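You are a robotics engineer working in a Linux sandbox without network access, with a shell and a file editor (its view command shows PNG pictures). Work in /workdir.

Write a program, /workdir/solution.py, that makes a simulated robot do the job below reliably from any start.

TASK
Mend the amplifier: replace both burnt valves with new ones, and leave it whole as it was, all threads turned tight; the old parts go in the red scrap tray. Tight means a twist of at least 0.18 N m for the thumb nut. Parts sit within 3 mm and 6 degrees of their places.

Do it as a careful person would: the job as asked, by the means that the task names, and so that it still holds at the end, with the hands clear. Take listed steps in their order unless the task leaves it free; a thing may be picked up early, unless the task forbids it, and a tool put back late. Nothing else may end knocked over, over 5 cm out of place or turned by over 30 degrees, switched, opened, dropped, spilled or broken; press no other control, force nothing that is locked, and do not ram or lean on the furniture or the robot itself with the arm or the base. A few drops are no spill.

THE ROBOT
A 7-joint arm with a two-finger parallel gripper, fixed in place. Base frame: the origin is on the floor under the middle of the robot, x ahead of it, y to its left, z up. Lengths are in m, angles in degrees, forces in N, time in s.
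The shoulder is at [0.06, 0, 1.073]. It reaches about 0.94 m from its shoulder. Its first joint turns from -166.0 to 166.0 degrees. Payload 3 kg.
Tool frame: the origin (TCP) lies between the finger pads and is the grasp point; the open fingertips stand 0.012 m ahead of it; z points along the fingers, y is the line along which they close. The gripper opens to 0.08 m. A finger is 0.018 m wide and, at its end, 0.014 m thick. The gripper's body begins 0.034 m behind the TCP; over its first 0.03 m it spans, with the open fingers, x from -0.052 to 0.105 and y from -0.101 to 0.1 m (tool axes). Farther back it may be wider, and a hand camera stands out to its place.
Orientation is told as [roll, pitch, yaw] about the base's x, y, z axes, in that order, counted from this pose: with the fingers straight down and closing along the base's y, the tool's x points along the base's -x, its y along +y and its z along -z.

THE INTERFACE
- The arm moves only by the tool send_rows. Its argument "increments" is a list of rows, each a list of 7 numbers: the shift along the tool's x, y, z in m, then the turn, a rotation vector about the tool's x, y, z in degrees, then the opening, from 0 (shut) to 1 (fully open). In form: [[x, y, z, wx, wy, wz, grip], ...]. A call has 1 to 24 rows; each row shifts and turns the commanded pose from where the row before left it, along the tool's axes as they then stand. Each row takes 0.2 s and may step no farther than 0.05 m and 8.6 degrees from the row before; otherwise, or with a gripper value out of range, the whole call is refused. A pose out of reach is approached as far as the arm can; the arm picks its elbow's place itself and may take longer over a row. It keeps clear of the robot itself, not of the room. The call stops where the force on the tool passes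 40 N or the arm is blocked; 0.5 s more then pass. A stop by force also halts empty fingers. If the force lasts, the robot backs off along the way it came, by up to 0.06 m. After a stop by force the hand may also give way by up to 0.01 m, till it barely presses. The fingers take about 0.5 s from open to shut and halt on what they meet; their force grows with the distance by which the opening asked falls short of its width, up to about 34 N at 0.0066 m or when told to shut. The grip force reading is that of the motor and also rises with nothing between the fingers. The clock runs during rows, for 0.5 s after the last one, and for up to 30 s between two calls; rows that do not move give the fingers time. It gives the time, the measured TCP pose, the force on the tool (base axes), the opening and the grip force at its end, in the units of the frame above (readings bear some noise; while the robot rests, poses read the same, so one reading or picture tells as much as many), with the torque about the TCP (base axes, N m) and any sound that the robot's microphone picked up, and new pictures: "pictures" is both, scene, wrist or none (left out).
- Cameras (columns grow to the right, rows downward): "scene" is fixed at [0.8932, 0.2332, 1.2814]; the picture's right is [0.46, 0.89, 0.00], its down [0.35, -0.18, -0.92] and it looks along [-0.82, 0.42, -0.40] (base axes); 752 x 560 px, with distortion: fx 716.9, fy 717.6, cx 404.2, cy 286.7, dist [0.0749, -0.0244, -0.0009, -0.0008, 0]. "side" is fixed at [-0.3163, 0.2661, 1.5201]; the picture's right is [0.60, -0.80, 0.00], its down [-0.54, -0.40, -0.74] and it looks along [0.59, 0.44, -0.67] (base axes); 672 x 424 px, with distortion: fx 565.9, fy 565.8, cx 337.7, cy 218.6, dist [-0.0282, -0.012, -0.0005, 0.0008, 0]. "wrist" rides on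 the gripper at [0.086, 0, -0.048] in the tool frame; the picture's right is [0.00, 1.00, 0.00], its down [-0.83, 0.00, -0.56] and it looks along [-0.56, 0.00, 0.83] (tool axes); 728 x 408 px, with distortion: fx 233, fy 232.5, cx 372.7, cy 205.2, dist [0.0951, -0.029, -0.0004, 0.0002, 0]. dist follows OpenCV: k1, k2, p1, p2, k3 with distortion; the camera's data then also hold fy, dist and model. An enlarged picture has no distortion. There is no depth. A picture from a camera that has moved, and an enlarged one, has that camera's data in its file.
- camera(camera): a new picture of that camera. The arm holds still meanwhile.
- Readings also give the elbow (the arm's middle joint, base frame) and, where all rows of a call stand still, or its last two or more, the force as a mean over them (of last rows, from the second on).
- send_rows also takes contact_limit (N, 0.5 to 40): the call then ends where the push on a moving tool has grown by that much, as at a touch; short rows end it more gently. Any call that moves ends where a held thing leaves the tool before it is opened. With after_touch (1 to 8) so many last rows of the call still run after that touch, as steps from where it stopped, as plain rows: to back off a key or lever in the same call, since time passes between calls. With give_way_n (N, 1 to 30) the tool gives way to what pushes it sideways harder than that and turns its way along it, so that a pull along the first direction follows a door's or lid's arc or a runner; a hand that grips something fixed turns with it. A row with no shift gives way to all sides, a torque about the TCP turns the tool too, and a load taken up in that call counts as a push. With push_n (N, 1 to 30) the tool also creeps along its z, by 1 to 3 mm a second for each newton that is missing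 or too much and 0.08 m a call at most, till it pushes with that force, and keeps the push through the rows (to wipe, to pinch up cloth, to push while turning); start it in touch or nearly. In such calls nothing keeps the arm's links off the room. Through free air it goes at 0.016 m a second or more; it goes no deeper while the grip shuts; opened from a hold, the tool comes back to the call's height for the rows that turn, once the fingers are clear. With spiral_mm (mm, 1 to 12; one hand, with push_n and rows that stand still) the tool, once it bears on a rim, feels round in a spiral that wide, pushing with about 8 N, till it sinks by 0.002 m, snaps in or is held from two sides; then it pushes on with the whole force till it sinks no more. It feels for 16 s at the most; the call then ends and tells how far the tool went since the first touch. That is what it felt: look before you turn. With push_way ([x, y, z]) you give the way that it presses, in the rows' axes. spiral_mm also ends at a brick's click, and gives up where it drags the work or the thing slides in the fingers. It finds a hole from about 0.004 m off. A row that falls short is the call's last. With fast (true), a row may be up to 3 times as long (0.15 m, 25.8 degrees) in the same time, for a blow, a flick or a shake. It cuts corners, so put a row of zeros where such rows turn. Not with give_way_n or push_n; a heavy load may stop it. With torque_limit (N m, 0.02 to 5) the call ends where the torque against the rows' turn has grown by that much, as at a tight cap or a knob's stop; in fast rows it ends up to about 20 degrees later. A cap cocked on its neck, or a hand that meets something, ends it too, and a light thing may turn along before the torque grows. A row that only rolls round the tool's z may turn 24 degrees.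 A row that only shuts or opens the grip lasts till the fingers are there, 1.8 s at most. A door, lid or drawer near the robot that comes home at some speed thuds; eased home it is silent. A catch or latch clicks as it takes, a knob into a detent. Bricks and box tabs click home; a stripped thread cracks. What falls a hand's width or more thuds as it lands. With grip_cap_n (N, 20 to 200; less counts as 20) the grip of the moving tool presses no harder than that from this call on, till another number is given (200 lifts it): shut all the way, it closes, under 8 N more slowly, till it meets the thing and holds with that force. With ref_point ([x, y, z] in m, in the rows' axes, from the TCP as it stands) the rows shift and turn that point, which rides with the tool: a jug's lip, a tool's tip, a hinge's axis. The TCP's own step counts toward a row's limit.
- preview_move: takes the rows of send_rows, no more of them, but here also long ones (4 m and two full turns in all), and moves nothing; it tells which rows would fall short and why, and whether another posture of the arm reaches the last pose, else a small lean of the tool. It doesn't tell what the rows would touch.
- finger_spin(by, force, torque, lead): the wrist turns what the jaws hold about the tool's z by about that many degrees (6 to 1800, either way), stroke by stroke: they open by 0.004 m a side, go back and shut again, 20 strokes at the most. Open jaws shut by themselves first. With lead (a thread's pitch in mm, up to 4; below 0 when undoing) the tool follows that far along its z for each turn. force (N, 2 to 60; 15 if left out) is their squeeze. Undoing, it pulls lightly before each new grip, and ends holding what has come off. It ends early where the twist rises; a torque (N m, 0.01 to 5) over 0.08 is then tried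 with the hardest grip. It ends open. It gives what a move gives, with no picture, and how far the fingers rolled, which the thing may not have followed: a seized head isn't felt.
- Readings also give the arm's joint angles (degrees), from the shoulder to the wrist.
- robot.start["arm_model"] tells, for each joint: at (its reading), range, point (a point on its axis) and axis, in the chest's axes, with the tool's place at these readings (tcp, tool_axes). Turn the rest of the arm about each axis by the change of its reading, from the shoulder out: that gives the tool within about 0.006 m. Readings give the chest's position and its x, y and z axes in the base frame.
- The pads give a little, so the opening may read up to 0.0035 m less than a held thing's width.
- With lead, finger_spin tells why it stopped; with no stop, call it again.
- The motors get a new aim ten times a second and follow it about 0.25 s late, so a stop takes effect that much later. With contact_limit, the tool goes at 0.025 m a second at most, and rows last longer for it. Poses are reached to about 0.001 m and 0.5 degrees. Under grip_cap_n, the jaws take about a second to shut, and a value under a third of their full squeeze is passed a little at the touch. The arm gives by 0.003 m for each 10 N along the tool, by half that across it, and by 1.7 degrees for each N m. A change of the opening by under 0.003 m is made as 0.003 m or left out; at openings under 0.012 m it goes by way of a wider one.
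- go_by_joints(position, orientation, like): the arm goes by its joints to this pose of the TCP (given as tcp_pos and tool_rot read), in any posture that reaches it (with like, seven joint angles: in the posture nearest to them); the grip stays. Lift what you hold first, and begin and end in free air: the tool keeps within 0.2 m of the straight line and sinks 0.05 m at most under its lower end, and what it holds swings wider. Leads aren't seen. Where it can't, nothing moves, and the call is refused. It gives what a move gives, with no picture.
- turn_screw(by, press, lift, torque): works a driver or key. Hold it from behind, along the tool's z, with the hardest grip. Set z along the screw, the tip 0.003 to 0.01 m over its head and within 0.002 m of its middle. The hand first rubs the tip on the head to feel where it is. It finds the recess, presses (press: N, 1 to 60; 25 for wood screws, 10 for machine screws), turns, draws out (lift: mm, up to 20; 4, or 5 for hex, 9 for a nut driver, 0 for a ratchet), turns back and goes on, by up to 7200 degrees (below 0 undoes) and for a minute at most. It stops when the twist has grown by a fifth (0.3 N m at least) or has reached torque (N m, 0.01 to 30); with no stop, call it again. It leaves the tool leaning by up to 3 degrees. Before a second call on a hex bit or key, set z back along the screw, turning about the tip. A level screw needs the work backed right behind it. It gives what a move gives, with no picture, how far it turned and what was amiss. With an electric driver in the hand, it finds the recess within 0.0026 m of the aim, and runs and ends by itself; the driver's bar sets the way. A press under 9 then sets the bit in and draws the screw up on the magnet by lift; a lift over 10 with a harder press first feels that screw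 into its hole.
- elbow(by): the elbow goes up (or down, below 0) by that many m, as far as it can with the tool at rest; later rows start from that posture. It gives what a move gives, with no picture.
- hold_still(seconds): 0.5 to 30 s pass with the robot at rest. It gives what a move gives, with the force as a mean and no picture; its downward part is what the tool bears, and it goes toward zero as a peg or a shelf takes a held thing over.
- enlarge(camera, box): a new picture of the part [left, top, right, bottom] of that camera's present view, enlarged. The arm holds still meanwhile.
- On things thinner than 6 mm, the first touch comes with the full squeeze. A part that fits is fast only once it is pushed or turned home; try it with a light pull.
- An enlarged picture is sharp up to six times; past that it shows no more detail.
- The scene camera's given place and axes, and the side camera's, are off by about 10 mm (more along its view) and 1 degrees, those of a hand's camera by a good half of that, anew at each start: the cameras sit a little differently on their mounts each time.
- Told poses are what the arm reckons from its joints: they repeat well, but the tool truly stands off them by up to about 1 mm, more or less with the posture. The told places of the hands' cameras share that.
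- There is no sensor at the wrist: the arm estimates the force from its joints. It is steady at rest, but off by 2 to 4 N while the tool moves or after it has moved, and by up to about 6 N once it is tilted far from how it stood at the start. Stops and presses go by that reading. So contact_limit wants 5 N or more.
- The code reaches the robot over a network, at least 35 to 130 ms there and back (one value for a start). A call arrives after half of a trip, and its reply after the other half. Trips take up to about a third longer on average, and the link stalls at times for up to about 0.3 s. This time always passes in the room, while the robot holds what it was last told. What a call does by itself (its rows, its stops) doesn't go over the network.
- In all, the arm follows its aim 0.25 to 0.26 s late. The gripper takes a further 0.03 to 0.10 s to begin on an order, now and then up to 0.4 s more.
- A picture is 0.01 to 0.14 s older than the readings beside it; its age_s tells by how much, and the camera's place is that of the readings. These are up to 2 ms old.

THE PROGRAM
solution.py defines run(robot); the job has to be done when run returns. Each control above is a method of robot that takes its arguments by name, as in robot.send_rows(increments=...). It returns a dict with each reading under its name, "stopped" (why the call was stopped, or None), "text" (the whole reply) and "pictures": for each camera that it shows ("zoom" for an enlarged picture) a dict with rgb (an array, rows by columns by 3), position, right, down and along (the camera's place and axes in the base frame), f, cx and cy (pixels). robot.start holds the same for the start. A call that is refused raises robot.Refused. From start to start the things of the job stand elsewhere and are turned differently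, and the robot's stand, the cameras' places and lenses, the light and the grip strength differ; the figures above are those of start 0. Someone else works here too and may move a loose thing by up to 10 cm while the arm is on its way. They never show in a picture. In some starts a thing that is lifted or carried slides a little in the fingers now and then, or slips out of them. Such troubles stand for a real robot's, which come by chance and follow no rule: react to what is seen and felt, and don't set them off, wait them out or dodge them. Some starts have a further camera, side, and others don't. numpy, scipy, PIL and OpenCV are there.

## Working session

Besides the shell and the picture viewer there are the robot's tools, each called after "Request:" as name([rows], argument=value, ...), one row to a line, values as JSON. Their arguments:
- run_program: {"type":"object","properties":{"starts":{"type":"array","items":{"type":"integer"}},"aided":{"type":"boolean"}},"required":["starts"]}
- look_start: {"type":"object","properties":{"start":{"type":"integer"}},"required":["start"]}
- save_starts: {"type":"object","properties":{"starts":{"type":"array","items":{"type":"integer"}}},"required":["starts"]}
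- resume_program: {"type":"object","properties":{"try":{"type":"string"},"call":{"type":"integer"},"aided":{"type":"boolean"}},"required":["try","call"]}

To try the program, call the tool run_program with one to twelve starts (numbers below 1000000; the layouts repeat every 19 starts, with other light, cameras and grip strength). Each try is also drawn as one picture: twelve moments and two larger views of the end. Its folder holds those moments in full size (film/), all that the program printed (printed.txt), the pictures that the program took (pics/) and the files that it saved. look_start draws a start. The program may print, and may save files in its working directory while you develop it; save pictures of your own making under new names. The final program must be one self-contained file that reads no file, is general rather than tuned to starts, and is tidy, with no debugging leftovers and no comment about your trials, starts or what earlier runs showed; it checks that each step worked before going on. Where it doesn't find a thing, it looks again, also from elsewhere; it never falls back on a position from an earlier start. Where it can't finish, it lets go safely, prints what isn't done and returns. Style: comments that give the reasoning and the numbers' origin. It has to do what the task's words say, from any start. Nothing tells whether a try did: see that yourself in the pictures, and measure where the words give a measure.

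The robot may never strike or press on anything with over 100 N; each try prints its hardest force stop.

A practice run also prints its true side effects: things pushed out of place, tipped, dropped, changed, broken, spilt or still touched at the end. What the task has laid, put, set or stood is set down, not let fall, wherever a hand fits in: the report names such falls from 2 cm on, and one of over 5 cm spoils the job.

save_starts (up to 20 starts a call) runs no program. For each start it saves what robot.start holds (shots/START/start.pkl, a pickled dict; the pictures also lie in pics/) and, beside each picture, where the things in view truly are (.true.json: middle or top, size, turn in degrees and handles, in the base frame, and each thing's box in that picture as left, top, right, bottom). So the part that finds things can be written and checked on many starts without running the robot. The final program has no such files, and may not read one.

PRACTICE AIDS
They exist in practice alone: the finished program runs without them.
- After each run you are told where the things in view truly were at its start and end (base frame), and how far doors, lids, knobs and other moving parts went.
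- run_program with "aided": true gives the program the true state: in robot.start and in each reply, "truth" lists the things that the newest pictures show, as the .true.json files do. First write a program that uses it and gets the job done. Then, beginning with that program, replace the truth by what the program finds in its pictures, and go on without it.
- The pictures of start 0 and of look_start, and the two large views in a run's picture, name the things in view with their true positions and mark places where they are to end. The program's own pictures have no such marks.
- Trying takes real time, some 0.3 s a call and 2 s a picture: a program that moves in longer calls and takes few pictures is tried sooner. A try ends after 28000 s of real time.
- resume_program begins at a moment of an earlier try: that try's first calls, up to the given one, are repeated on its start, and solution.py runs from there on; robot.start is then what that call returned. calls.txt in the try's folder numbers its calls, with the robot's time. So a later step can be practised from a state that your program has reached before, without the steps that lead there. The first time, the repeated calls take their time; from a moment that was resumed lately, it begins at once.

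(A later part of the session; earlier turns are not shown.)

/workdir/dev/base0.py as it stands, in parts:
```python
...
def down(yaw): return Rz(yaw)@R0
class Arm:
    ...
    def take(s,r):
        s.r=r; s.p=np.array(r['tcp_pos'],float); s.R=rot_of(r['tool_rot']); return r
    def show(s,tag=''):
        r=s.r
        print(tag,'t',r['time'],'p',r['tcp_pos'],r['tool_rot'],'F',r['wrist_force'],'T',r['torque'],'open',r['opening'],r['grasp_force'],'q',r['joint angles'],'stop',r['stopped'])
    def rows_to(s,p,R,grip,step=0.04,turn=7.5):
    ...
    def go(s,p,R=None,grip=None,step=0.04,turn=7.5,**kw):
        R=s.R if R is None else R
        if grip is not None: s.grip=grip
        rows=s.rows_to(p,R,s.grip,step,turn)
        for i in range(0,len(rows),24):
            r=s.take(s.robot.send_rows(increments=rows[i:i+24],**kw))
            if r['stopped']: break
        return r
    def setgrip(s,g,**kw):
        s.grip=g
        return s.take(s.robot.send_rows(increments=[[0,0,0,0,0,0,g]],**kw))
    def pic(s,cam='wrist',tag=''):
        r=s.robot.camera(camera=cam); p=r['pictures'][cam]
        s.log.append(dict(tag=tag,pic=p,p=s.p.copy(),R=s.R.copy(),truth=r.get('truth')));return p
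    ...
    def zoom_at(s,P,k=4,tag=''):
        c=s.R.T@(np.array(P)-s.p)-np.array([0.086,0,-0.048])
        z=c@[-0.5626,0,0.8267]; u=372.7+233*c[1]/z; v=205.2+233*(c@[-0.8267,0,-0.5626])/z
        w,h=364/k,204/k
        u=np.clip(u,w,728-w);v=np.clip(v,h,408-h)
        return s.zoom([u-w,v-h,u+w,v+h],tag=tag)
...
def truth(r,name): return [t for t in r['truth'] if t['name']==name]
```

Request:
run_program(starts=[10,11,12,13,14,15,16,17,18], aided=true)

```text
start 10: the program ran to its end; ended at 6 s after 9 calls; force stops 0; side effects: none; picture: runs/005_start10/film.png
truly, at the start (base frame, m): retainer bar middle [0.685, 0.34, 0.874], turned -90.0 degrees; power valve middle [0.789, 0.105, 0.755], turned -9.0 degrees; power valve middle [0.73, 0.016, 0.755], turned -94.0 degrees; thumb nut middle [0.685, 0.34, 0.885], turned -90.0 degrees; burnt valve middle [0.685, 0.378, 0.829], turned -90.0 degrees; burnt valve middle [0.685, 0.302, 0.829], turned -90.0 degrees; red scrap tray top [0.581, 0.05, 0.744], turned 91.0 degrees; scrap tray middle [0.581, 0.05, 0.756], turned -89.0 degrees
truly, at the end (base frame, m): retainer bar middle [0.685, 0.34, 0.874], turned -90.0 degrees; power valve middle [0.789, 0.105, 0.755], turned -9.0 degrees; power valve middle [0.73, 0.016, 0.755], turned -94.0 degrees; thumb nut middle [0.685, 0.34, 0.885], turned -90.0 degrees; burnt valve middle [0.685, 0.378, 0.829], turned -90.0 degrees; burnt valve middle [0.685, 0.302, 0.829], turned -90.0 degrees; red scrap tray top [0.581, 0.05, 0.744], turned 91.0 degrees; amplifier chassis middle [0.72, 0.34, 0.815], turned -90.0 degrees; leaflet middle [0.916, 0.213, 0.882], turned -90.0 degrees; valve holder middle [0.698, 0.109, 0.752], turned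 -92.0 degrees; scrap tray middle [0.581, 0.05, 0.756], turned -89.0 degrees
 t 2.6 p [0.6986, 0.1935, 1.1364] [0.2, 19.5, 16.7] F [-0.2, 1.0, 0.6] T [-0.17, -0.05, -0.18] open 0.08 0.1 q [17.5, 44.1, -1.7, 40.5, 1.2, 115.0, -0.2] stop None
 t 4.0 p [0.732, 0.1346, 1.083] [0.0, 21.7, 11.7] F [0.8, 0.3, -0.2] T [-0.07, 0.16, -0.12] open 0.08 0.1 q [12.1, 56.0, -2.5, 27.3, 1.8, 118.4, -0.9] stop None
 t 6.2 p [0.6477, 0.3193, 1.0783] [-0.1, 9.5, 28.7] F [-0.7, 0.3, -0.8] T [-0.17, -0.03, -0.04] open 0.08 0.1 q [25.3, 28.6, 4.4, 75.6, -2.2, 85.3, 1.0] stop None

start 11: the program ran to its end; ended at 8 s after 9 calls; force stops 0; side effects: none; picture: runs/005_start11/film.png
truly, at the start (base frame, m): retainer bar middle [0.032, 0.725, 0.874], turned -45.0 degrees; power valve middle [0.376, 0.544, 0.755], turned -70.0 degrees; power valve middle [0.327, 0.47, 0.756], turned 14.0 degrees; thumb nut middle [0.032, 0.725, 0.885], turned -45.0 degrees; burnt valve middle [0.005, 0.752, 0.829], turned -45.0 degrees; burnt valve middle [0.059, 0.698, 0.829], turned -45.0 degrees; red scrap tray top [0.147, 0.46, 0.744], turned 145.0 degrees; scrap tray middle [0.147, 0.46, 0.756], turned -35.0 degrees; valve holder middle [0.263, 0.567, 0.752], turned -45.0 degrees
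truly, at the end (base frame, m): retainer bar middle [0.032, 0.725, 0.874], turned -45.0 degrees; power valve middle [0.376, 0.544, 0.755], turned -70.0 degrees; power valve middle [0.327, 0.47, 0.756], turned 14.0 degrees; thumb nut middle [0.032, 0.725, 0.885], turned -45.0 degrees; burnt valve middle [0.005, 0.752, 0.829], turned -45.0 degrees; burnt valve middle [0.059, 0.698, 0.829], turned -45.0 degrees; red scrap tray top [0.147, 0.46, 0.744], turned 145.0 degrees; amplifier chassis middle [0.056, 0.749, 0.815], turned -45.0 degrees; leaflet middle [0.285, 0.795, 0.882], turned -45.0 degrees; scrap tray middle [0.147, 0.46, 0.756], turned -35.0 degrees; valve holder middle [0.263, 0.567, 0.752], turned -45.0 degrees
 t 3.1 p [0.1392, 0.6336, 1.1355] [0.0, 19.8, 82.8] F [0.8, 0.6, 0.6] T [-0.18, 0.15, 0.11] open 0.08 0.0 q [68.0, 34.0, 23.9, 60.4, -11.0, 107.7, 6.1] stop None
 t 5.0 p [0.2845, 0.6146, 1.0192] [0.0, 26.0, 70.2] F [0.9, -0.6, 0.9] T [0.03, 0.08, 0.12] open 0.08 0.0 q [59.2, 43.5, 18.1, 60.7, -10.4, 103.5, 5.1] stop None
 t 7.2 p [0.034, 0.6829, 1.0777] [-0.4, 9.3, 92.1] F [0.0, -0.3, 0.2] T [-0.04, 0.05, 0.11] open 0.08 0.0 q [73.6, 34.6, 27.4, 69.9, -14.6, 88.3, 7.5] stop None

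start 12: the program ran to its end; ended at 7 s after 9 calls; force stops 0; side effects: none; picture: runs/005_start12/film.png
truly, at the start (base frame, m): retainer bar middle [0.492, 0.407, 0.874], turned -45.0 degrees; power valve middle [0.742, 0.295, 0.755], turned -146.0 degrees; power valve middle [0.762, 0.17, 0.756], turned 77.0 degrees; thumb nut middle [0.491, 0.407, 0.885], turned -45.0 degrees; burnt valve middle [0.465, 0.433, 0.829], turned -45.0 degrees; burnt valve middle [0.518, 0.38, 0.829], turned -45.0 degrees; red scrap tray top [0.608, 0.115, 0.744], turned 142.0 degrees; amplifier chassis middle [0.516, 0.431, 0.815], turned -45.0 degrees; scrap tray middle [0.608, 0.115, 0.756], turned -38.0 degrees
truly, at the end (base frame, m): retainer bar middle [0.492, 0.407, 0.874], turned -45.0 degrees; power valve middle [0.742, 0.295, 0.755], turned -146.0 degrees; power valve middle [0.762, 0.17, 0.756], turned 77.0 degrees; thumb nut middle [0.491, 0.407, 0.885], turned -45.0 degrees; burnt valve middle [0.465, 0.433, 0.829], turned -45.0 degrees; burnt valve middle [0.518, 0.38, 0.829], turned -45.0 degrees; red scrap tray top [0.608, 0.115, 0.744], turned 142.0 degrees; amplifier chassis middle [0.516, 0.431, 0.815], turned -45.0 degrees; leaflet middle [0.756, 0.459, 0.882], turned -44.0 degrees; valve holder middle [0.723, 0.249, 0.752], turned -45.0 degrees; scrap tray middle [0.608, 0.115, 0.756], turned -38.0 degrees
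 t 1.9 p [0.6103, 0.3079, 1.1353] [0.1, 19.9, 29.1] F [-0.4, -0.8, -1.1] T [-0.03, 0.09, 0.1] open 0.08 0.0 q [32.5, 30.1, -5.0, 64.2, 2.2, 105.8, -1.1] stop None
 t 3.8 p [0.7209, 0.2594, 1.0434] [0.0, 18.5, 21.9] F [-0.2, -0.1, 1.3] T [0.04, 0.2, 0.18] open 0.08 0.1 q [22.9, 60.6, -5.3, 25.1, 4.2, 112.9, -1.4] stop None
 t 6.7 p [0.4593, 0.3777, 1.0788] [-0.3, 9.4, 43.2] F [-0.4, 0.5, -0.1] T [-0.12, 0.04, 0.17] open 0.08 0.1 q [37.0, 5.6, 6.7, 108.7, -0.9, 75.2, 0.8] stop None

start 13: the program ran to its end; ended at 7 s after 9 calls; force stops 0; side effects: none; picture: runs/005_start13/film.png
truly, at the start (base frame, m): retainer bar middle [0.315, 0.513, 0.874], turned -45.0 degrees; power valve middle [0.623, 0.362, 0.761], turned -2.0 degrees; power valve middle [0.505, 0.333, 0.755], turned 36.0 degrees; thumb nut middle [0.315, 0.513, 0.885], turned -45.0 degrees; burnt valve middle [0.288, 0.54, 0.829], turned -45.0 degrees; burnt valve middle [0.342, 0.486, 0.829], turned -45.0 degrees; red scrap tray top [0.426, 0.249, 0.744], turned 138.0 degrees; switch washer middle [0.523, 0.093, 0.756], turned -45.0 degrees; scrap tray middle [0.426, 0.249, 0.756], turned -42.0 degrees; switch nut middle [0.56, 0.057, 0.758], turned -45.0 degrees; small pickup ring middle [0.592, 0.097, 0.757], turned 45.0 degrees; large pickup ring middle [0.64, 0.145, 0.757], turned 45.0 degrees; switch tip middle [0.591, 0.025, 0.756], turned -45.0 degrees; parts board middle [0.648, 0.153, 0.749], turned -45.0 degrees
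truly, at the end (base frame, m): retainer bar middle [0.315, 0.513, 0.874], turned -45.0 degrees; power valve middle [0.623, 0.362, 0.761], turned -2.0 degrees; power valve middle [0.505, 0.333, 0.755], turned 36.0 degrees; thumb nut middle [0.315, 0.513, 0.885], turned -45.0 degrees; burnt valve middle [0.288, 0.54, 0.829], turned -45.0 degrees; burnt valve middle [0.342, 0.486, 0.829], turned -45.0 degrees; red scrap tray top [0.426, 0.249, 0.744], turned 138.0 degrees; amplifier chassis middle [0.339, 0.537, 0.815], turned -45.0 degrees; leaflet middle [0.539, 0.611, 0.882], turned -44.0 degrees; valve holder middle [0.52, 0.383, 0.752], turned -44.0 degrees; scrap tray middle [0.426, 0.249, 0.756], turned -42.0 degrees
 t 2.1 p [0.4301, 0.4185, 1.136] [-0.1, 19.7, 48.5] F [-1.3, 0.0, 1.5] T [-0.06, -0.2, 0.1] open 0.08 0.1 q [35.9, 13.7, 14.5, 89.0, -2.8, 97.5, 2.1] stop None
 t 4.2 p [0.5937, 0.3824, 1.0176] [0.4, 26.3, 35.7] F [0.2, -0.6, 1.3] T [-0.02, -0.06, 0.14] open 0.08 0.1 q [30.7, 43.4, 8.2, 59.6, -4.4, 103.5, 2.3] stop None
 t 6.6 p [0.2955, 0.4748, 1.0776] [-0.5, 9.5, 63.7] F [0.3, -0.2, 1.0] T [0.03, 0.02, 0.0] open 0.08 0.0 q [41.1, 2.4, 23.0, 113.0, -1.4, 74.3, 1.0] stop None

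start 14: the program ran to its end; ended at 6 s after 9 calls; force stops 0; side effects: none; picture: runs/005_start14/film.png
truly, at the start (base frame, m): retainer bar middle [0.492, 0.548, 0.874], turned -45.0 degrees; power valve middle [0.69, 0.366, 0.755], turned 26.0 degrees; power valve middle [0.791, 0.442, 0.756], turned 43.0 degrees; thumb nut middle [0.491, 0.548, 0.885], turned -45.0 degrees; burnt valve middle [0.465, 0.575, 0.829], turned -45.0 degrees; burnt valve middle [0.518, 0.521, 0.829], turned -45.0 degrees; red scrap tray top [0.617, 0.292, 0.744], turned 133.0 degrees
truly, at the end (base frame, m): retainer bar middle [0.492, 0.548, 0.874], turned -45.0 degrees; power valve middle [0.69, 0.366, 0.755], turned 26.0 degrees; power valve middle [0.791, 0.442, 0.756], turned 43.0 degrees; thumb nut middle [0.491, 0.548, 0.885], turned -45.0 degrees; burnt valve middle [0.465, 0.575, 0.829], turned -45.0 degrees; burnt valve middle [0.518, 0.521, 0.829], turned -45.0 degrees; red scrap tray top [0.617, 0.292, 0.744], turned 133.0 degrees; amplifier chassis middle [0.516, 0.573, 0.815], turned -45.0 degrees; leaflet middle [0.745, 0.618, 0.882], turned -45.0 degrees; valve holder middle [0.704, 0.423, 0.752], turned -38.0 degrees; scrap tray middle [0.617, 0.292, 0.756], turned -47.0 degrees
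 t 2.5 p [0.588, 0.4265, 1.1402] [-0.8, 17.7, 34.8] F [-1.6, 2.3, 0.4] T [-0.22, -0.03, 0.14] open 0.0801 0.0 q [37.0, 50.6, 5.4, 28.5, -3.5, 118.7, 5.1] stop None
 t 4.1 p [0.6966, 0.3704, 1.0381] [0.1, 9.5, 30.2] F [-2.8, 2.5, 0.4] T [-0.39, -0.2, 0.15] open 0.0801 0.0 q [29.5, 49.2, 1.4, 47.1, -1.0, 93.2, 0.3] stop None
 t 6.2 p [0.4645, 0.5139, 1.0789] [-0.2, 8.9, 52.1] F [0.7, 2.0, -1.0] T [-0.31, 0.17, -0.03] open 0.0801 0.1 q [43.6, 25.2, 10.6, 81.3, -4.5, 82.9, 2.4] stop None

start 15: the program ran to its end; ended at 7 s after 9 calls; force stops 0; side effects: none; picture: runs/005_start15/film.png
truly, at the start (base frame, m): retainer bar middle [0.173, 0.725, 0.874], turned -45.0 degrees; power valve middle [0.393, 0.609, 0.755], turned -140.0 degrees; power valve middle [0.438, 0.546, 0.756], turned 125.0 degrees; thumb nut middle [0.173, 0.725, 0.885], turned -45.0 degrees; burnt valve middle [0.146, 0.752, 0.829], turned -45.0 degrees; burnt valve middle [0.2, 0.698, 0.829], turned -45.0 degrees; red scrap tray top [0.278, 0.45, 0.744], turned 134.0 degrees; scrap tray middle [0.278, 0.45, 0.756], turned -46.0 degrees
truly, at the end (base frame, m): retainer bar middle [0.173, 0.725, 0.874], turned -45.0 degrees; power valve middle [0.393, 0.609, 0.755], turned -140.0 degrees; power valve middle [0.438, 0.546, 0.756], turned 125.0 degrees; thumb nut middle [0.173, 0.725, 0.885], turned -45.0 degrees; burnt valve middle [0.146, 0.752, 0.829], turned -45.0 degrees; burnt valve middle [0.2, 0.698, 0.829], turned -45.0 degrees; red scrap tray top [0.278, 0.45, 0.744], turned 134.0 degrees; amplifier chassis middle [0.198, 0.749, 0.815], turned -45.0 degrees; leaflet middle [0.427, 0.795, 0.882], turned -45.0 degrees; valve holder middle [0.357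, 0.573, 0.752], turned -43.0 degrees; scrap tray middle [0.278, 0.45, 0.756], turned -46.0 degrees
 t 2.8 p [0.2831, 0.6328, 1.1351] [0.0, 19.7, 70.7] F [-0.8, -1.3, -1.0] T [0.04, -0.08, 0.22] open 0.08 0.0 q [70.2, 47.2, 1.1, 35.2, -0.9, 117.3, 0.1] stop None
 t 4.2 p [0.3359, 0.6226, 1.0941] [0.3, 21.7, 66.2] F [-0.6, -1.0, -1.4] T [0.14, -0.11, 0.05] open 0.08 0.1 q [66.1, 56.7, -0.5, 24.3, 0.7, 120.7, -0.1] stop None
 t 6.3 p [0.1669, 0.6815, 1.0784] [-0.2, 9.3, 81.2] F [-1.3, 0.1, -2.3] T [-0.11, -0.16, -0.12] open 0.08 0.1 q [77.7, 33.7, 5.1, 67.5, -2.8, 88.2, 1.3] stop None

start 16: the program ran to its end; ended at 7 s after 9 calls; force stops 0; side effects: none; picture: runs/005_start16/film.png
truly, at the start (base frame, m): retainer bar middle [0.456, 0.513, 0.874], turned -45.0 degrees; power valve middle [0.676, 0.294, 0.755], turned -146.0 degrees; power valve middle [0.757, 0.295, 0.755], turned -4.0 degrees; thumb nut middle [0.456, 0.513, 0.885], turned -45.0 degrees; burnt valve middle [0.429, 0.54, 0.829], turned -45.0 degrees; burnt valve middle [0.483, 0.486, 0.829], turned -45.0 degrees; red scrap tray top [0.573, 0.239, 0.744], turned 126.0 degrees; scrap tray middle [0.573, 0.239, 0.756], turned -54.0 degrees; amplifier chassis middle [0.481, 0.537, 0.815], turned -45.0 degrees
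truly, at the end (base frame, m): retainer bar middle [0.456, 0.513, 0.874], turned -45.0 degrees; power valve middle [0.676, 0.294, 0.755], turned -146.0 degrees; power valve middle [0.757, 0.295, 0.755], turned -4.0 degrees; thumb nut middle [0.456, 0.513, 0.885], turned -45.0 degrees; burnt valve middle [0.429, 0.54, 0.829], turned -45.0 degrees; burnt valve middle [0.483, 0.486, 0.829], turned -45.0 degrees; red scrap tray top [0.573, 0.239, 0.744], turned 126.0 degrees; amplifier chassis middle [0.481, 0.537, 0.815], turned -45.0 degrees; leaflet middle [0.71, 0.582, 0.882], turned -45.0 degrees; valve holder middle [0.683, 0.373, 0.752], turned -46.0 degrees; scrap tray middle [0.573, 0.239, 0.756], turned -54.0 degrees
 t 2.1 p [0.5729, 0.4158, 1.136] [0.0, 19.7, 39.4] F [-0.4, 0.2, -1.6] T [-0.14, 0.16, -0.26] open 0.08 0.1 q [39.8, 40.5, -1.6, 46.7, 0.8, 112.5, -0.7] stop None
 t 4.1 p [0.6788, 0.3611, 1.0427] [0.1, 17.0, 30.0] F [-0.7, -1.1, -1.6] T [0.08, 0.0, -0.05] open 0.08 0.1 q [31.1, 58.9, -3.0, 28.4, 2.5, 109.8, -0.3] stop None
 t 7.0 p [0.4286, 0.4787, 1.0787] [0.0, 9.4, 52.6] F [0.2, -2.3, -1.8] T [0.2, -0.04, -0.11] open 0.08 0.0 q [46.5, 15.4, 6.6, 95.4, -1.7, 78.7, 1.0] stop None

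start 17: the program ran to its end; ended at 7 s after 9 calls; force stops 0; side effects: none; picture: runs/005_start17/film.png
truly, at the start (base frame, m): retainer bar middle [0.244, 0.513, 0.874], turned -45.0 degrees; power valve middle [0.547, 0.352, 0.756], turned -159.0 degrees; power valve middle [0.533, 0.286, 0.756], turned 107.0 degrees; thumb nut middle [0.244, 0.513, 0.885], turned -45.0 degrees; burnt valve middle [0.217, 0.54, 0.829], turned -45.0 degrees; burnt valve middle [0.271, 0.486, 0.829], turned -45.0 degrees; red scrap tray top [0.362, 0.249, 0.744], turned 148.0 degrees; amplifier chassis middle [0.269, 0.537, 0.815], turned -45.0 degrees
truly, at the end (base frame, m): retainer bar middle [0.244, 0.513, 0.874], turned -45.0 degrees; power valve middle [0.547, 0.352, 0.756], turned -159.0 degrees; power valve middle [0.533, 0.286, 0.756], turned 107.0 degrees; thumb nut middle [0.244, 0.513, 0.885], turned -45.0 degrees; burnt valve middle [0.217, 0.54, 0.829], turned -45.0 degrees; burnt valve middle [0.271, 0.486, 0.829], turned -45.0 degrees; red scrap tray top [0.362, 0.249, 0.744], turned 148.0 degrees; amplifier chassis middle [0.269, 0.537, 0.815], turned -45.0 degrees; leaflet middle [0.498, 0.582, 0.882], turned -45.0 degrees; scrap tray middle [0.362, 0.249, 0.756], turned -32.0 degrees; valve holder middle [0.47, 0.347, 0.752], turned -46.0 degrees
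 t 2.2 p [0.3589, 0.4183, 1.1351] [0.2, 20.0, 54.8] F [-2.0, 0.3, 1.9] T [-0.01, -0.16, 0.01] open 0.0801 0.1 q [52.3, 5.0, 2.2, 100.1, 0.0, 94.8, -0.3] stop None
 t 4.3 p [0.5205, 0.3862, 1.0201] [0.0, 25.9, 39.6] F [-1.4, 0.3, 2.0] T [0.0, -0.14, 0.04] open 0.0801 0.0 q [44.7, 29.1, -6.1, 82.6, 2.5, 94.4, -1.3] stop None
 t 6.9 p [0.2285, 0.4715, 1.0787] [-0.4, 9.4, 70.5] F [1.1, -0.3, 0.9] T [0.17, 0.12, -0.18] open 0.0801 0.1 q [59.6, -2.9, 10.7, 119.1, 0.1, 73.2, -0.3] stop None

start 18: the program ran to its end; ended at 7 s after 9 calls; force stops 0; side effects: none; picture: runs/005_start18/film.png
truly, at the start (base frame, m): retainer bar middle [0.562, 0.548, 0.874], turned -45.0 degrees; power valve middle [0.819, 0.386, 0.756], turned -159.0 degrees; power valve middle [0.546, 0.44, 0.755], turned -64.0 degrees; thumb nut middle [0.562, 0.548, 0.885], turned -45.0 degrees; burnt valve middle [0.535, 0.575, 0.829], turned -45.0 degrees; burnt valve middle [0.589, 0.521, 0.829], turned -45.0 degrees; red scrap tray top [0.704, 0.261, 0.744], turned 138.0 degrees
truly, at the end (base frame, m): retainer bar middle [0.562, 0.548, 0.874], turned -45.0 degrees; power valve middle [0.819, 0.386, 0.756], turned -159.0 degrees; power valve middle [0.546, 0.44, 0.755], turned -64.0 degrees; thumb nut middle [0.562, 0.548, 0.885], turned -45.0 degrees; burnt valve middle [0.535, 0.575, 0.829], turned -45.0 degrees; burnt valve middle [0.589, 0.521, 0.829], turned -45.0 degrees; red scrap tray top [0.704, 0.261, 0.744], turned 138.0 degrees; amplifier chassis middle [0.587, 0.573, 0.815], turned -45.0 degrees; leaflet middle [0.801, 0.631, 0.882], turned -43.0 degrees
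 t 2.7 p [0.6186, 0.4184, 1.1367] [-0.5, 13.4, 32.1] F [-1.1, 1.1, -0.2] T [-0.2, 0.01, 0.01] open 0.08 0.0 q [37.6, 52.0, -3.2, 26.8, 3.0, 114.6, 4.1] stop None
 t 4.5 p [0.7202, 0.3466, 1.0517] [0.2, 0.8, 27.6] F [-0.8, 1.1, 0.4] T [-0.05, -0.18, -0.15] open 0.08 0.1 q [31.4, 40.6, -6.1, 61.6, 4.2, 78.8, -1.7] stop None
 t 6.6 p [0.5333, 0.5158, 1.0773] [-0.4, 9.2, 47.4] F [-0.5, 1.1, -1.6] T [-0.36, -0.15, 0.2] open 0.08 0.1 q [46.6, 36.4, 1.5, 63.2, -1.2, 89.6, 0.6] stop None
```

```bash
cd /workdir/dev; cat > util.py <<'EOF'
import numpy as np, cv2, pickle, glob, json
from scipy.spatial.transform import Rotation as Rot
def Rz(a): return Rot.from_euler('z',a,degrees=True).as_matrix()
def project(pic,P):
    P=np.asarray(P,float); d=P-pic['position']
    z=d@pic['along']; x=d@pic['right']/z; y=d@pic['down']/z
    if 'dist' in pic:
        k1,k2,p1,p2,k3=pic['dist']; r2=np.minimum(x*x+y*y,3.5)
        g=1+k1*r2+k2*r2**2+k3*r2**3
        x,y=x*g+2*p1*x*y+p2*(r2+2*x*x), y*g+p1*(r2+2*y*y)+2*p2*x*y
    return np.stack([pic['cx']+pic['f']*x,pic['cy']+pic.get('fy',pic['f'])*y],-1)
def rect(pic,O,A,xr,yr,z,res):
    xs=np.arange(xr[0],xr[1],res); ys=np.arange(yr[1],yr[0],-res)
    X,Y=np.meshgrid(xs,ys); P=O+np.stack([X,Y,0*X+z],-1)@A.T
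    uv=project(pic,P).astype(np.float32)
    return cv2.remap(pic['rgb'],uv[...,0],uv[...,1],cv2.INTER_CUBIC)
def surv(i): return pickle.load(open(glob.glob(f'/workdir/runs/00[45]_start{i}/log.pkl')[0],'rb'))
def things(log):
    out={}
    for l in log:
        for t in l['truth'] or []:
            out.setdefault(t['name'],[])
            if not any(u.get('centre')==t.get('centre') for u in out[t['name']]): out[t['name']].append({k:v for k,v in t.items() if k!='box'})
    return out
def save(fn,rgb): cv2.imwrite(fn,rgb[...,::-1])
def tile(ims,cols):
    h=max(i.shape[0] for i in ims); w=max(i.shape[1] for i in ims)
    M=np.zeros((h*((len(ims)+cols-1)//cols),w*cols,3),np.uint8)
    for k,im in enumerate(ims): M[(k//cols)*h:(k//cols)*h+im.shape[0],(k%cols)*w:(k%cols)*w+im.shape[1]]=im
    return M
EOF
python3 -c "
from util import *
ims=[]
for i in range(19):
    log=surv(i); T=things(log)
    nut=T['thumb nut'][0]['centre']; A=Rz(T['retainer bar'][0]['yaw']); O=np.array([nut[0],nut[1],0.74])
    im=rect(log[3]['pic'],O,A,(0.1,0.5),(-0.12,0.2),0.015,0.001)
    im2=rect(log[2]['pic'],O,A,(0.1,0.5),(-0.12,0.2),0.015,0.001)
    if i in(4,18): im=rect(log[1]['pic'],O,A,(-0.1,0.45),(-0.2,0.24),0.015,0.001375)
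    else: im=np.where(im.sum(-1,keepdims=True)==0,im2,im)
    im=im.copy()
    S=A.T@(np.array([0.06,0,0.74])-O)
    if i not in (4,18):
      for r,c in ((0.8,(255,0,0)),(0.86,(255,0,255)),(0.7,(0,255,0))):
        cv2.circle(im,(int((S[0]-0.1)*1000),int((0.2-S[1])*1000)),int(r*1000),c,1)
    cv2.putText(im,str(i),(5,25),0,0.9,(255,255,0),2)
    ims.append(im)
    f=lambda t:np.round(A.T@(np.array(t['centre'])-O),3).tolist()
    print(i,'S',np.round(S[:2],2),'card',f(T['leaflet'][0]),'holder',[f(t) for t in T.get('valve holder',[])],[f(t) for t in T['power valve']])
print(T['leaflet'])
save('../pics/a.png',tile(ims,4))
"
```

```text
0 S [ 0.   -0.68] card [0.109, 0.232, 0.142] holder [[0.275, 0.052, 0.012]] [[0.256, 0.002, 0.015], [0.31, 0.117, 0.015]]
1 S [-0.02 -0.69] card [0.095, 0.226, 0.142] holder [[0.254, 0.069, 0.012]] [[0.361, 0.088, 0.015], [0.322, 0.008, 0.015]]
2 S [ 0.09 -0.73] card [0.114, 0.225, 0.142] holder [[0.288, 0.055, 0.012]] [[0.371, 0.096, 0.015], [0.33, 0.001, 0.015]]
3 S [ 0.03 -0.59] card [0.137, 0.223, 0.142] holder [[0.259, 0.061, 0.012]] [[0.273, 0.016, 0.016], [0.348, 0.079, 0.015]]
4 S [ 0.03 -0.69] card [0.066, 0.223, 0.142] holder [[0.275, 0.052, 0.012]] [[-0.04, -0.093, 0.015], [0.33, 0.098, 0.015]]
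5 S [ 0.43 -0.49] card [0.125, 0.226, 0.142] holder [[0.269, 0.048, 0.012]] [[0.36, 0.104, 0.015], [0.28, 0.112, 0.015]]
6 S [ 0.28 -0.54] card [0.1, 0.225, 0.142] holder [[0.274, 0.052, 0.012]] [[0.288, -0.005, 0.015], [0.375, 0.128, 0.015]]
7 S [ 0.18 -0.54] card [0.152, 0.227, 0.142] holder [[0.252, 0.072, 0.012]] [[0.344, 0.042, 0.015], [0.282, 0.057, 0.053]]
8 S [ 0.08 -0.69] card [0.066, 0.223, 0.142] holder [[0.255, 0.067, 0.012]] [[0.325, 0.02, 0.015], [0.361, 0.086, 0.015]]
9 S [ 0.43 -0.49] card [0.071, 0.221, 0.142] holder [[0.286, 0.071, 0.012]] [[0.341, 0.117, 0.015], [0.302, 0.006, 0.015]]
10 S [ 0.34 -0.63] card [0.127, 0.231, 0.142] holder [[0.231, 0.013, 0.012]] [[0.235, 0.104, 0.015], [0.324, 0.045, 0.015]]
11 S [ 0.53 -0.49] card [0.129, 0.228, 0.142] holder [[0.275, 0.052, 0.012]] [[0.371, 0.115, 0.015], [0.389, 0.028, 0.016]]
12 S [-0.02 -0.59] card [0.151, 0.224, 0.142] holder [[0.276, 0.052, 0.012]] [[0.257, 0.098, 0.015], [0.359, 0.024, 0.016]]
13 S [ 0.18 -0.54] card [0.089, 0.228, 0.142] holder [[0.237, 0.053, 0.012]] [[0.325, 0.111, 0.021], [0.262, 0.007, 0.015]]
14 S [ 0.08 -0.69] card [0.13, 0.229, 0.142] holder [[0.239, 0.062, 0.012]] [[0.269, 0.012, 0.015], [0.287, 0.137, 0.016]]
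15 S [ 0.43 -0.59] card [0.13, 0.229, 0.142] holder [[0.238, 0.023, 0.012]] [[0.238, 0.074, 0.015], [0.314, 0.061, 0.016]]
16 S [ 0.08 -0.64] card [0.131, 0.228, 0.142] holder [[0.26, 0.062, 0.012]] [[0.31, 0.001, 0.015], [0.367, 0.059, 0.015]]
17 S [ 0.23 -0.49] card [0.131, 0.228, 0.142] holder [[0.277, 0.042, 0.012]] [[0.328, 0.1, 0.016], [0.365, 0.044, 0.016]]
18 S [ 0.03 -0.74] card [0.11, 0.228, 0.142] holder [[0.336, 0.025, 0.012]] [[0.296, 0.067, 0.016], [0.065, -0.088, 0.015]]
[{'name': 'leaflet', 'centre': [0.801, 0.631, 0.882], 'size': [0.42, 0.155, 0.283], 'yaw': -43.0, 'tilt': 0, 'foot_top_z': [0.74, 1.023]}]
```

View /workdir/pics/a.png

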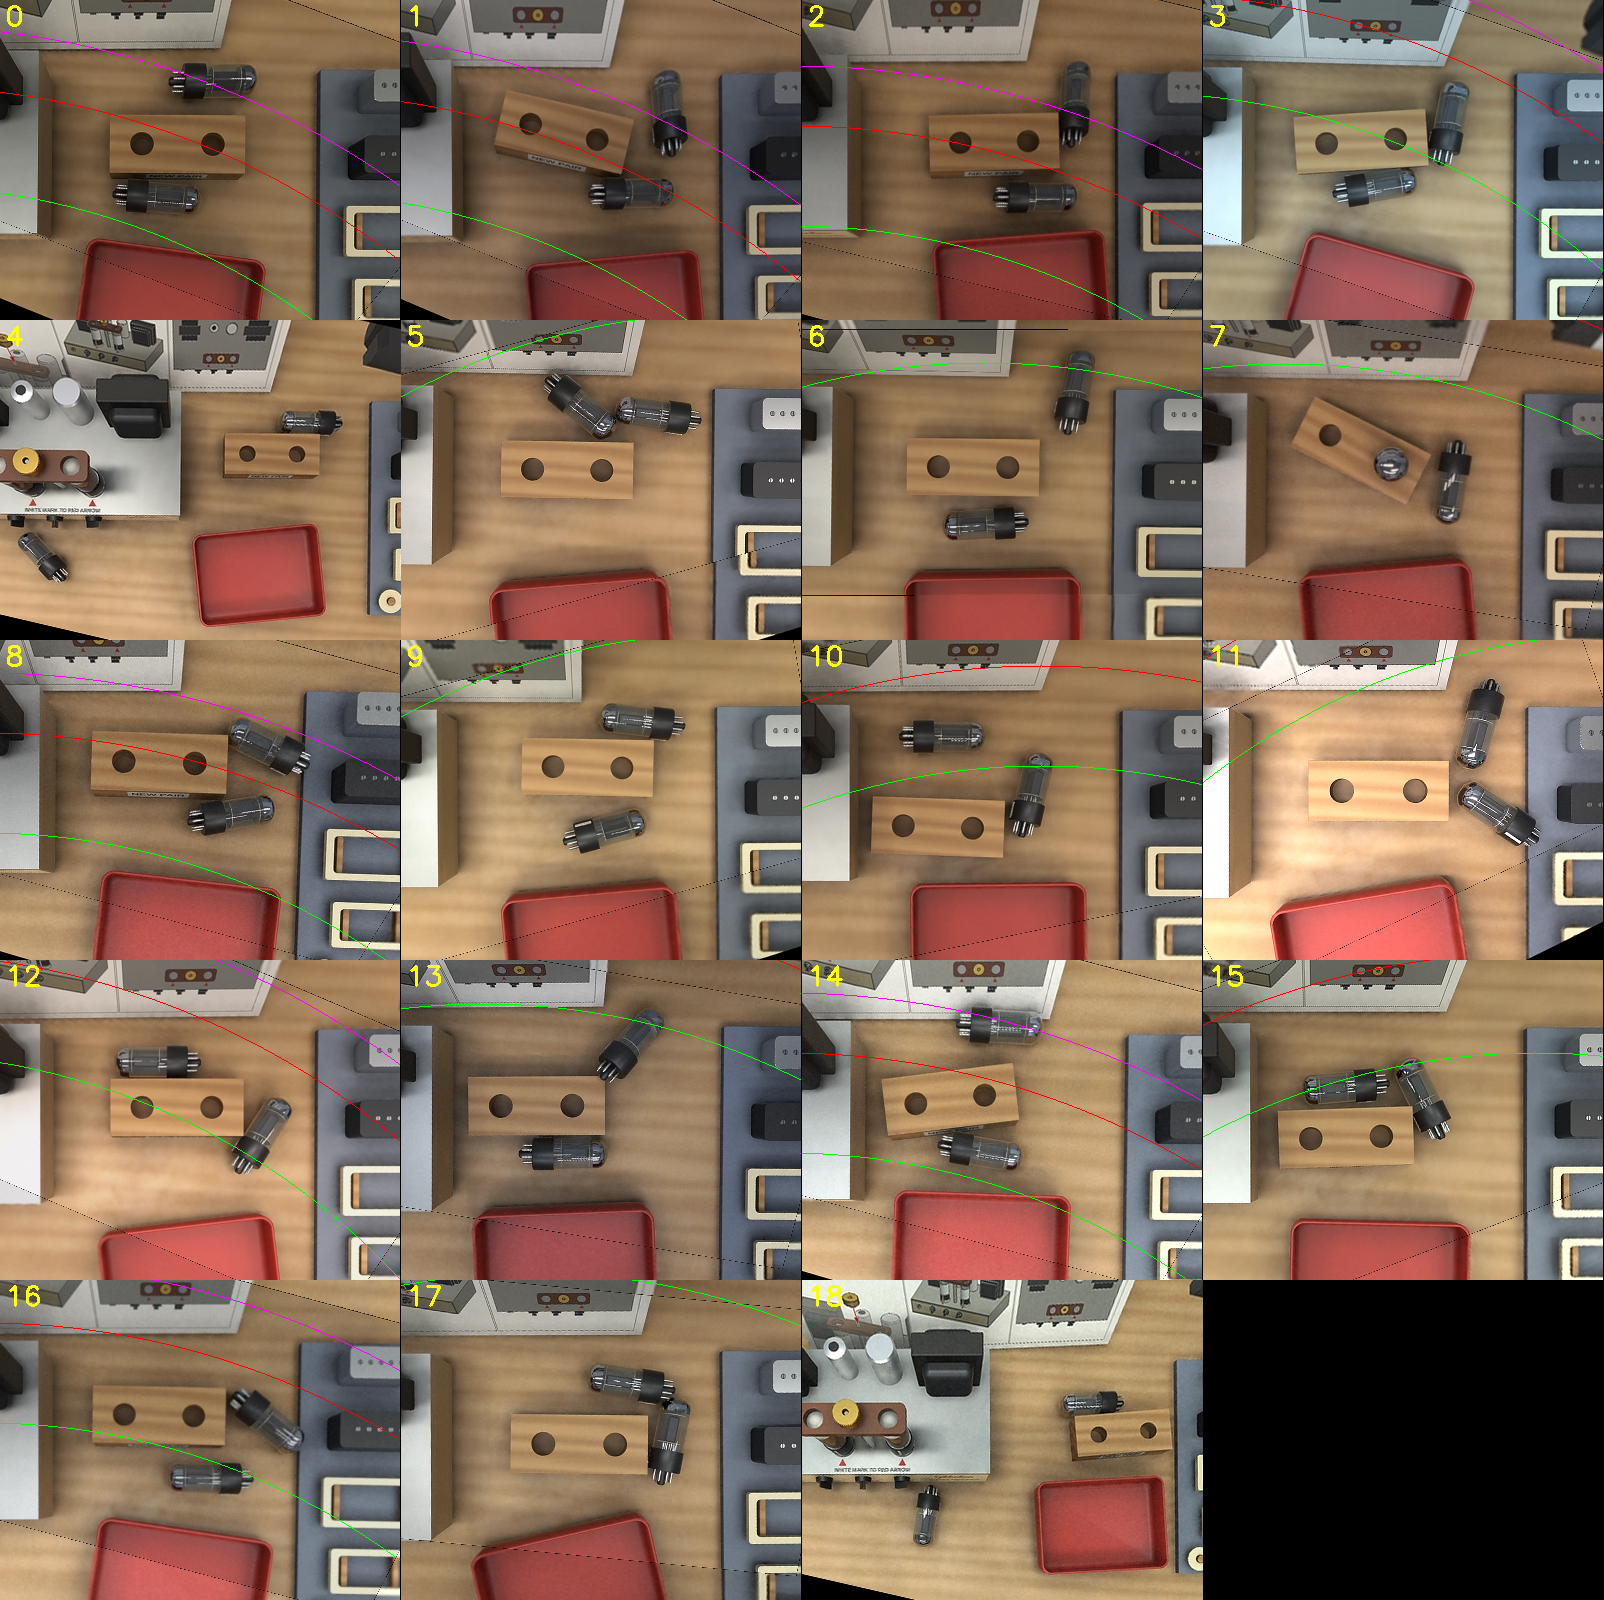

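```bash
cd /workdir/dev; python3 - <<'EOF'
s=open('base0.py').read()
s=s.replace("""        print(tag,'t',r['time'],'p',r['tcp_pos'],r['tool_rot'],'F',r['wrist_force'],'T',r['torque'],'open',r['opening'],r['grasp_force'],'q',r['joint angles'],'stop',r['stopped'])""",
"""        extra=[l for l in r['text'].split('\\n') if l.split(':')[0] not in ('time','tcp_pos','tool_rot','wrist_force','torque','opening','grasp_force','joint angles','elbow','chest position','chest axes','joints allow a turn about the tool\\'s z of')]
        print(tag,'t',r['time'],'p',r['tcp_pos'],r['tool_rot'],'F',r['wrist_force'],'T',r['torque'],'open',r['opening'],r['grasp_force'],'stop',r['stopped'],extra)""")
open('base0.py','w').write(s)
EOF
cat > e3.py <<'EOF'
def run(robot):
    a=Arm(robot)
    nut=np.array(truth(robot.start,'thumb nut')[0]['centre']); yaw=truth(robot.start,'retainer bar')[0]['yaw']
    A=Rz(yaw); O=np.array([nut[0],nut[1],0.74])
    W=lambda x,y,z: O+A@[x,y,z]
    R=down(yaw+90)
    a.go(W(0,0,0.22),R,0.6)
    a.go(W(0,0,0.1525),R,step=0.02);a.go(W(0,0,0.1525),R);a.show('at nut')
    for k in range(4):
        a.take(robot.finger_spin(by=-1800,force=20,torque=1.0,lead=-0.8));a.show('spin'); print(a.r['joint angles'],[k for k in a.r])
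        a.zoom_at(nut,3)
        if a.r['opening']<0.028: break
    a.save()
EOF
cat base0.py e3.py > ../solution.py
```

```text
(no output)
```

Request:
run_program(starts=[13], aided=true)

```text
start 13: the program ran to its end; ended at 186 s after 9 calls; force stops 0; side effects: amp nut is still touched; picture: runs/006_start13/film.png
truly, at the start (base frame, m): retainer bar middle [0.315, 0.513, 0.874], turned -45.0 degrees; power valve middle [0.623, 0.362, 0.761], turned -2.0 degrees; power valve middle [0.505, 0.333, 0.755], turned 36.0 degrees; thumb nut middle [0.315, 0.513, 0.885], turned -45.0 degrees; burnt valve middle [0.288, 0.54, 0.829], turned -45.0 degrees; burnt valve middle [0.342, 0.486, 0.829], turned -45.0 degrees; red scrap tray top [0.426, 0.249, 0.744], turned 138.0 degrees; switch washer middle [0.523, 0.093, 0.756], turned -45.0 degrees; scrap tray middle [0.426, 0.249, 0.756], turned -42.0 degrees; switch nut middle [0.56, 0.057, 0.758], turned -45.0 degrees; small pickup ring middle [0.592, 0.097, 0.757], turned 45.0 degrees; large pickup ring middle [0.64, 0.145, 0.757], turned 45.0 degrees; switch tip middle [0.591, 0.025, 0.756], turned -45.0 degrees; parts board middle [0.648, 0.153, 0.749], turned -45.0 degrees
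truly, at the end (base frame, m): retainer bar middle [0.315, 0.513, 0.874], turned -45.0 degrees; power valve middle [0.623, 0.362, 0.761], turned -2.0 degrees; power valve middle [0.505, 0.333, 0.755], turned 36.0 degrees; thumb nut middle [0.315, 0.513, 0.896], turned -170.0 degrees; burnt valve middle [0.288, 0.54, 0.829], turned -45.0 degrees; burnt valve middle [0.342, 0.486, 0.829], turned -45.0 degrees; red scrap tray top [0.426, 0.249, 0.744], turned 138.0 degrees; amplifier chassis middle [0.339, 0.537, 0.815], turned -45.0 degrees; leaflet middle [0.539, 0.611, 0.882], turned -44.0 degrees; valve holder middle [0.52, 0.383, 0.752], turned -44.0 degrees; scrap tray middle [0.426, 0.249, 0.756], turned -42.0 degrees; duster middle [0.152, 0.854, 0.757], its own corners [[0.063, 0.849, 0.741], [0.097, 0.788, 0.75], [0.246, 0.921, 0.741], [0.131, 0.937, 0.742]], 26% lying open
at nut t 5.1 p [0.3148, 0.5135, 0.8928] [0.0, 0.0, 45.0] F [0.6, -1.0, 1.5] T [0.06, 0.03, 0.11] open 0.0481 0.0 stop None []
spin t 69.6 p [0.3151, 0.5122, 0.8946] [0.8, 0.0, -75.0] F [1.0, 0.6, -0.2] T [-0.11, 0.13, 0.11] open 0.0396 0.0 stop None ['mean force: [0.87, 0.58, -0.06]', 'fingers rolled: -960.0', 'strokes: 6']
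[4.4, 36.7, 62.0, 120.0, -44.6, 49.8, -192.0] ['stopped', 'text', 'time', 'tcp_pos', 'tool_rot', 'wrist_force', 'mean force', 'torque', 'opening', 'grasp_force', 'joint angles', 'elbow', 'chest position', 'chest axes', 'fingers rolled', 'strokes', 'truth', 'pictures']
spin t 141.5 p [0.315, 0.5125, 0.8974] [0.3, 0.4, -74.2] F [-0.5, 0.1, -0.1] T [-0.1, -0.02, 0.11] open 0.0405 0.0 stop None ['mean force: [-0.46, 0.03, 0.0]', 'fingers rolled: -900.0', 'strokes: 6']
[3.4, 37.3, 63.1, 120.0, -44.6, 50.1, -193.0] ['stopped', 'text', 'time', 'tcp_pos', 'tool_rot', 'wrist_force', 'mean force', 'torque', 'opening', 'grasp_force', 'joint angles', 'elbow', 'chest position', 'chest axes', 'fingers rolled', 'strokes', 'truth', 'pictures']
spin t 185.8 p [0.315, 0.5129, 0.9037] [0.1, 0.7, -74.4] F [-0.6, -0.4, -0.2] T [-0.12, -0.09, 0.03] open 0.0255 17.8 stop it has come off its thread and is still held ['fingers rolled: -540.0', 'strokes: 4', 'stopped: it has come off its thread and is still held']
[2.4, 37.2, 64.3, 119.9, -44.1, 50.7, -193.1] ['stopped', 'text', 'time', 'tcp_pos', 'tool_rot', 'wrist_force', 'torque', 'opening', 'grasp_force', 'joint angles', 'elbow', 'chest position', 'chest axes', 'fingers rolled', 'strokes', 'truth', 'pictures']
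```

```bash
cd /workdir/dev; cat ../runs/006_start13/calls.txt | tail -3; cat > e4.py <<'EOF'
def run(robot):
    a=Arm(robot); a.grip=0
    nut=np.array([0.3149,0.5127,0.885]); yaw=-45
    A=Rz(yaw); O=np.array([nut[0],nut[1],0.74])
    W=lambda x,y,z: O+A@[x,y,z]
    R=down(yaw+90)
    a.go(a.p+[0,0,0.03],step=0.01);a.show('lifted')
    a.go(W(0,0,0.2),R); a.zoom_at(W(0,0,0.17),3)
    a.go(W(-0.09,-0.15,0.2),R)
    a.go(W(-0.09,-0.15,0.025),R)
    a.go(W(-0.09,-0.15,0.005),R,step=0.002,contact_limit=6);a.show('nut down')
    a.setgrip(0.6);a.show('open')
    a.go(W(-0.09,-0.15,0.2),R)
    R2=down(yaw)
    a.go(W(0,0,0.22),R2,0.6)
    a.go(W(0,0,0.139),R2,step=0.02);a.go(W(0,0,0.139),R2);a.show('at bar')
    a.setgrip(0,grip_cap_n=20);a.show('bar held')
    a.zoom_at(W(0,0,0.13),2.2)
    a.go(W(0,0,0.18),R2,step=0.005);a.show('bar up')
    a.zoom_at(W(0,0,0.13),2.2)
    a.go(W(0.03,-0.18,0.18),R2)
    a.go(W(0.03,-0.18,0.03),R2)
    a.go(W(0.03,-0.18,0.005),R2,step=0.002,contact_limit=6);a.show('bar down')
    a.setgrip(0.6);a.show('open')
    a.go(W(0.03,-0.18,0.2),R2)
    R3=down(yaw+135)
    a.go(W(0.038,0,0.2),R3,0.55)
    a.go(W(0.038,0,0.119),R3,step=0.02);a.go(W(0.038,0,0.119),R3);a.show('at valve')
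    a.setgrip(0,grip_cap_n=200);a.show('valve held')
    a.zoom_at(W(0.038,0,0.09),2.2)
    for k in range(8):
        a.take(robot.send_rows(increments=[[0,0,-0.001,0,0,0,0]]*3));a.show('pull')
    a.go(W(0.038,0,0.16),R3,step=0.005);a.show('up')
    a.zoom_at(W(0.038,0,0.09),2.5); a.zoom_at(W(0.038,0,0.06),6)
    a.save()
EOF
cat base0.py e4.py > ../solution.py
```

```text
7 141.6 s enlarge
8 185.8 s finger_spin
9 185.9 s enlarge
```

Request:
resume_program(try="runs/006_start13", call=8, aided=true)

```text
start 13: the program ran to its end; ended at 248 s after 41 calls; force stops 2, the hardest at 40 N; side effects: none; picture: runs/007_start13/film.png
truly, at the start (base frame, m): retainer bar middle [0.315, 0.513, 0.874], turned -45.0 degrees; power valve middle [0.623, 0.362, 0.761], turned -2.0 degrees; power valve middle [0.505, 0.333, 0.755], turned 36.0 degrees; thumb nut middle [0.315, 0.513, 0.885], turned -45.0 degrees; burnt valve middle [0.288, 0.54, 0.829], turned -45.0 degrees; burnt valve middle [0.342, 0.486, 0.829], turned -45.0 degrees; red scrap tray top [0.426, 0.249, 0.744], turned 138.0 degrees; switch washer middle [0.523, 0.093, 0.756], turned -45.0 degrees; scrap tray middle [0.426, 0.249, 0.756], turned -42.0 degrees; switch nut middle [0.56, 0.057, 0.758], turned -45.0 degrees; small pickup ring middle [0.592, 0.097, 0.757], turned 45.0 degrees; large pickup ring middle [0.64, 0.145, 0.757], turned 45.0 degrees; switch tip middle [0.591, 0.025, 0.756], turned -45.0 degrees; parts board middle [0.648, 0.153, 0.749], turned -45.0 degrees
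truly, at the end (base frame, m): retainer bar middle [0.314, 0.513, 0.874], turned -138.0 degrees; power valve middle [0.623, 0.362, 0.761], turned -2.0 degrees; power valve middle [0.505, 0.333, 0.755], turned 36.0 degrees; thumb nut middle [0.249, 0.507, 0.75], turned -151.0 degrees; burnt valve middle [0.288, 0.54, 0.83], turned -46.0 degrees; burnt valve middle [0.342, 0.486, 0.829], turned -45.0 degrees; red scrap tray top [0.426, 0.249, 0.744], turned 138.0 degrees; amplifier chassis middle [0.339, 0.537, 0.815], turned -45.0 degrees; scrap tray middle [0.426, 0.249, 0.756], turned -42.0 degrees; valve holder middle [0.52, 0.383, 0.752], turned -44.0 degrees; leaflet middle [0.539, 0.611, 0.882], turned -44.0 degrees
t 40 N', "stopped in row 12: the force on the tool changed by as much as was asked; the commanded pose now lies on the row's line, as far along as the tool got"]
open t 230.9 p [0.2096, 0.3642, 0.7523] [-0.4, 0.3, -45.1] F [0.0, 0.1, 1.7] T [-0.35, -0.04, 0.07] open 0.0481 0.0 stop None ['mean force: [-0.29, 0.03, 1.74]', 'stops so far: 2, the hardest at 40 N']
at valve t 235.5 p [0.2195, 0.3784, 0.9401] [0.0, -0.4, -31.0] F [1.7, -0.5, 0.6] T [-0.1, 0.24, 0.24] open 0.0439 0.1 stop None ['out of reach, approached as far as the arm can: row 1 (row 1: joint 2, 7 at its end (1 is at the shoulder); short by 0.011 m and 7.0 degrees)', 'stops so far: 2, the hardest at 40 N']
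valve held t 237.1 p [0.2195, 0.3784, 0.9401] [0.0, -0.4, -30.6] F [1.7, -0.4, 0.9] T [-0.09, 0.23, 0.27] open 0.0 30.7 stop None ['mean force: [1.7, -0.44, 0.82]', 'stops so far: 2, the hardest at 40 N']
pull t 238.3 p [0.2197, 0.3783, 0.9425] [0.0, -0.4, -30.6] F [1.5, 0.0, 0.7] T [-0.19, 0.2, 0.2] open 0.0 30.3 stop None ['stops so far: 2, the hardest at 40 N']
pull t 239.5 p [0.2194, 0.3783, 0.9458] [0.0, -0.4, -30.6] F [1.5, 0.4, 0.9] T [-0.22, 0.23, 0.11] open 0.0 30.0 stop None ['stops so far: 2, the hardest at 40 N']
pull t 240.7 p [0.2195, 0.3783, 0.9491] [0.0, -0.4, -30.6] F [1.4, -0.1, 1.3] T [-0.2, 0.26, 0.06] open 0.0 30.6 stop None ['stops so far: 2, the hardest at 40 N']
pull t 241.9 p [0.2196, 0.3781, 0.9513] [0.0, -0.4, -30.6] F [1.4, 0.1, 1.1] T [-0.21, 0.21, 0.08] open 0.0 30.3 stop None ['stops so far: 2, the hardest at 40 N']
pull t 243.1 p [0.2197, 0.3781, 0.9547] [0.0, -0.4, -30.6] F [1.9, -0.1, 1.2] T [-0.22, 0.19, 0.05] open 0.0 29.6 stop None ['stops so far: 2, the hardest at 40 N']
pull t 244.3 p [0.2197, 0.3785, 0.9578] [0.0, -0.4, -30.6] F [1.3, -0.5, 1.1] T [-0.16, 0.11, 0.12] open 0.0 30.3 stop None ['stops so far: 2, the hardest at 40 N']
pull t 245.5 p [0.2192, 0.3782, 0.961] [0.0, -0.4, -30.6] F [1.1, 0.0, 0.6] T [-0.2, 0.06, 0.15] open 0.0 29.9 stop None ['stops so far: 2, the hardest at 40 N']
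pull t 246.7 p [0.2193, 0.3781, 0.964] [0.0, -0.4, -30.6] F [1.1, 0.1, 0.6] T [-0.23, 0.01, 0.11] open 0.0 30.8 stop None ['stops so far: 2, the hardest at 40 N']
up t 248.3 p [0.2191, 0.3795, 0.9637] [0.0, -0.4, -30.1] F [0.7, 0.0, 1.2] T [-0.2, -0.02, 0.13] open 0.0 30.4 stop None ['out of reach, approached as far as the arm can: row 1 (row 1: joint 2, 7 at its end (1 is at the shoulder); short by 0.005 m and 3.0 degrees)', 'stops so far: 2, the hardest at 40 N']
```

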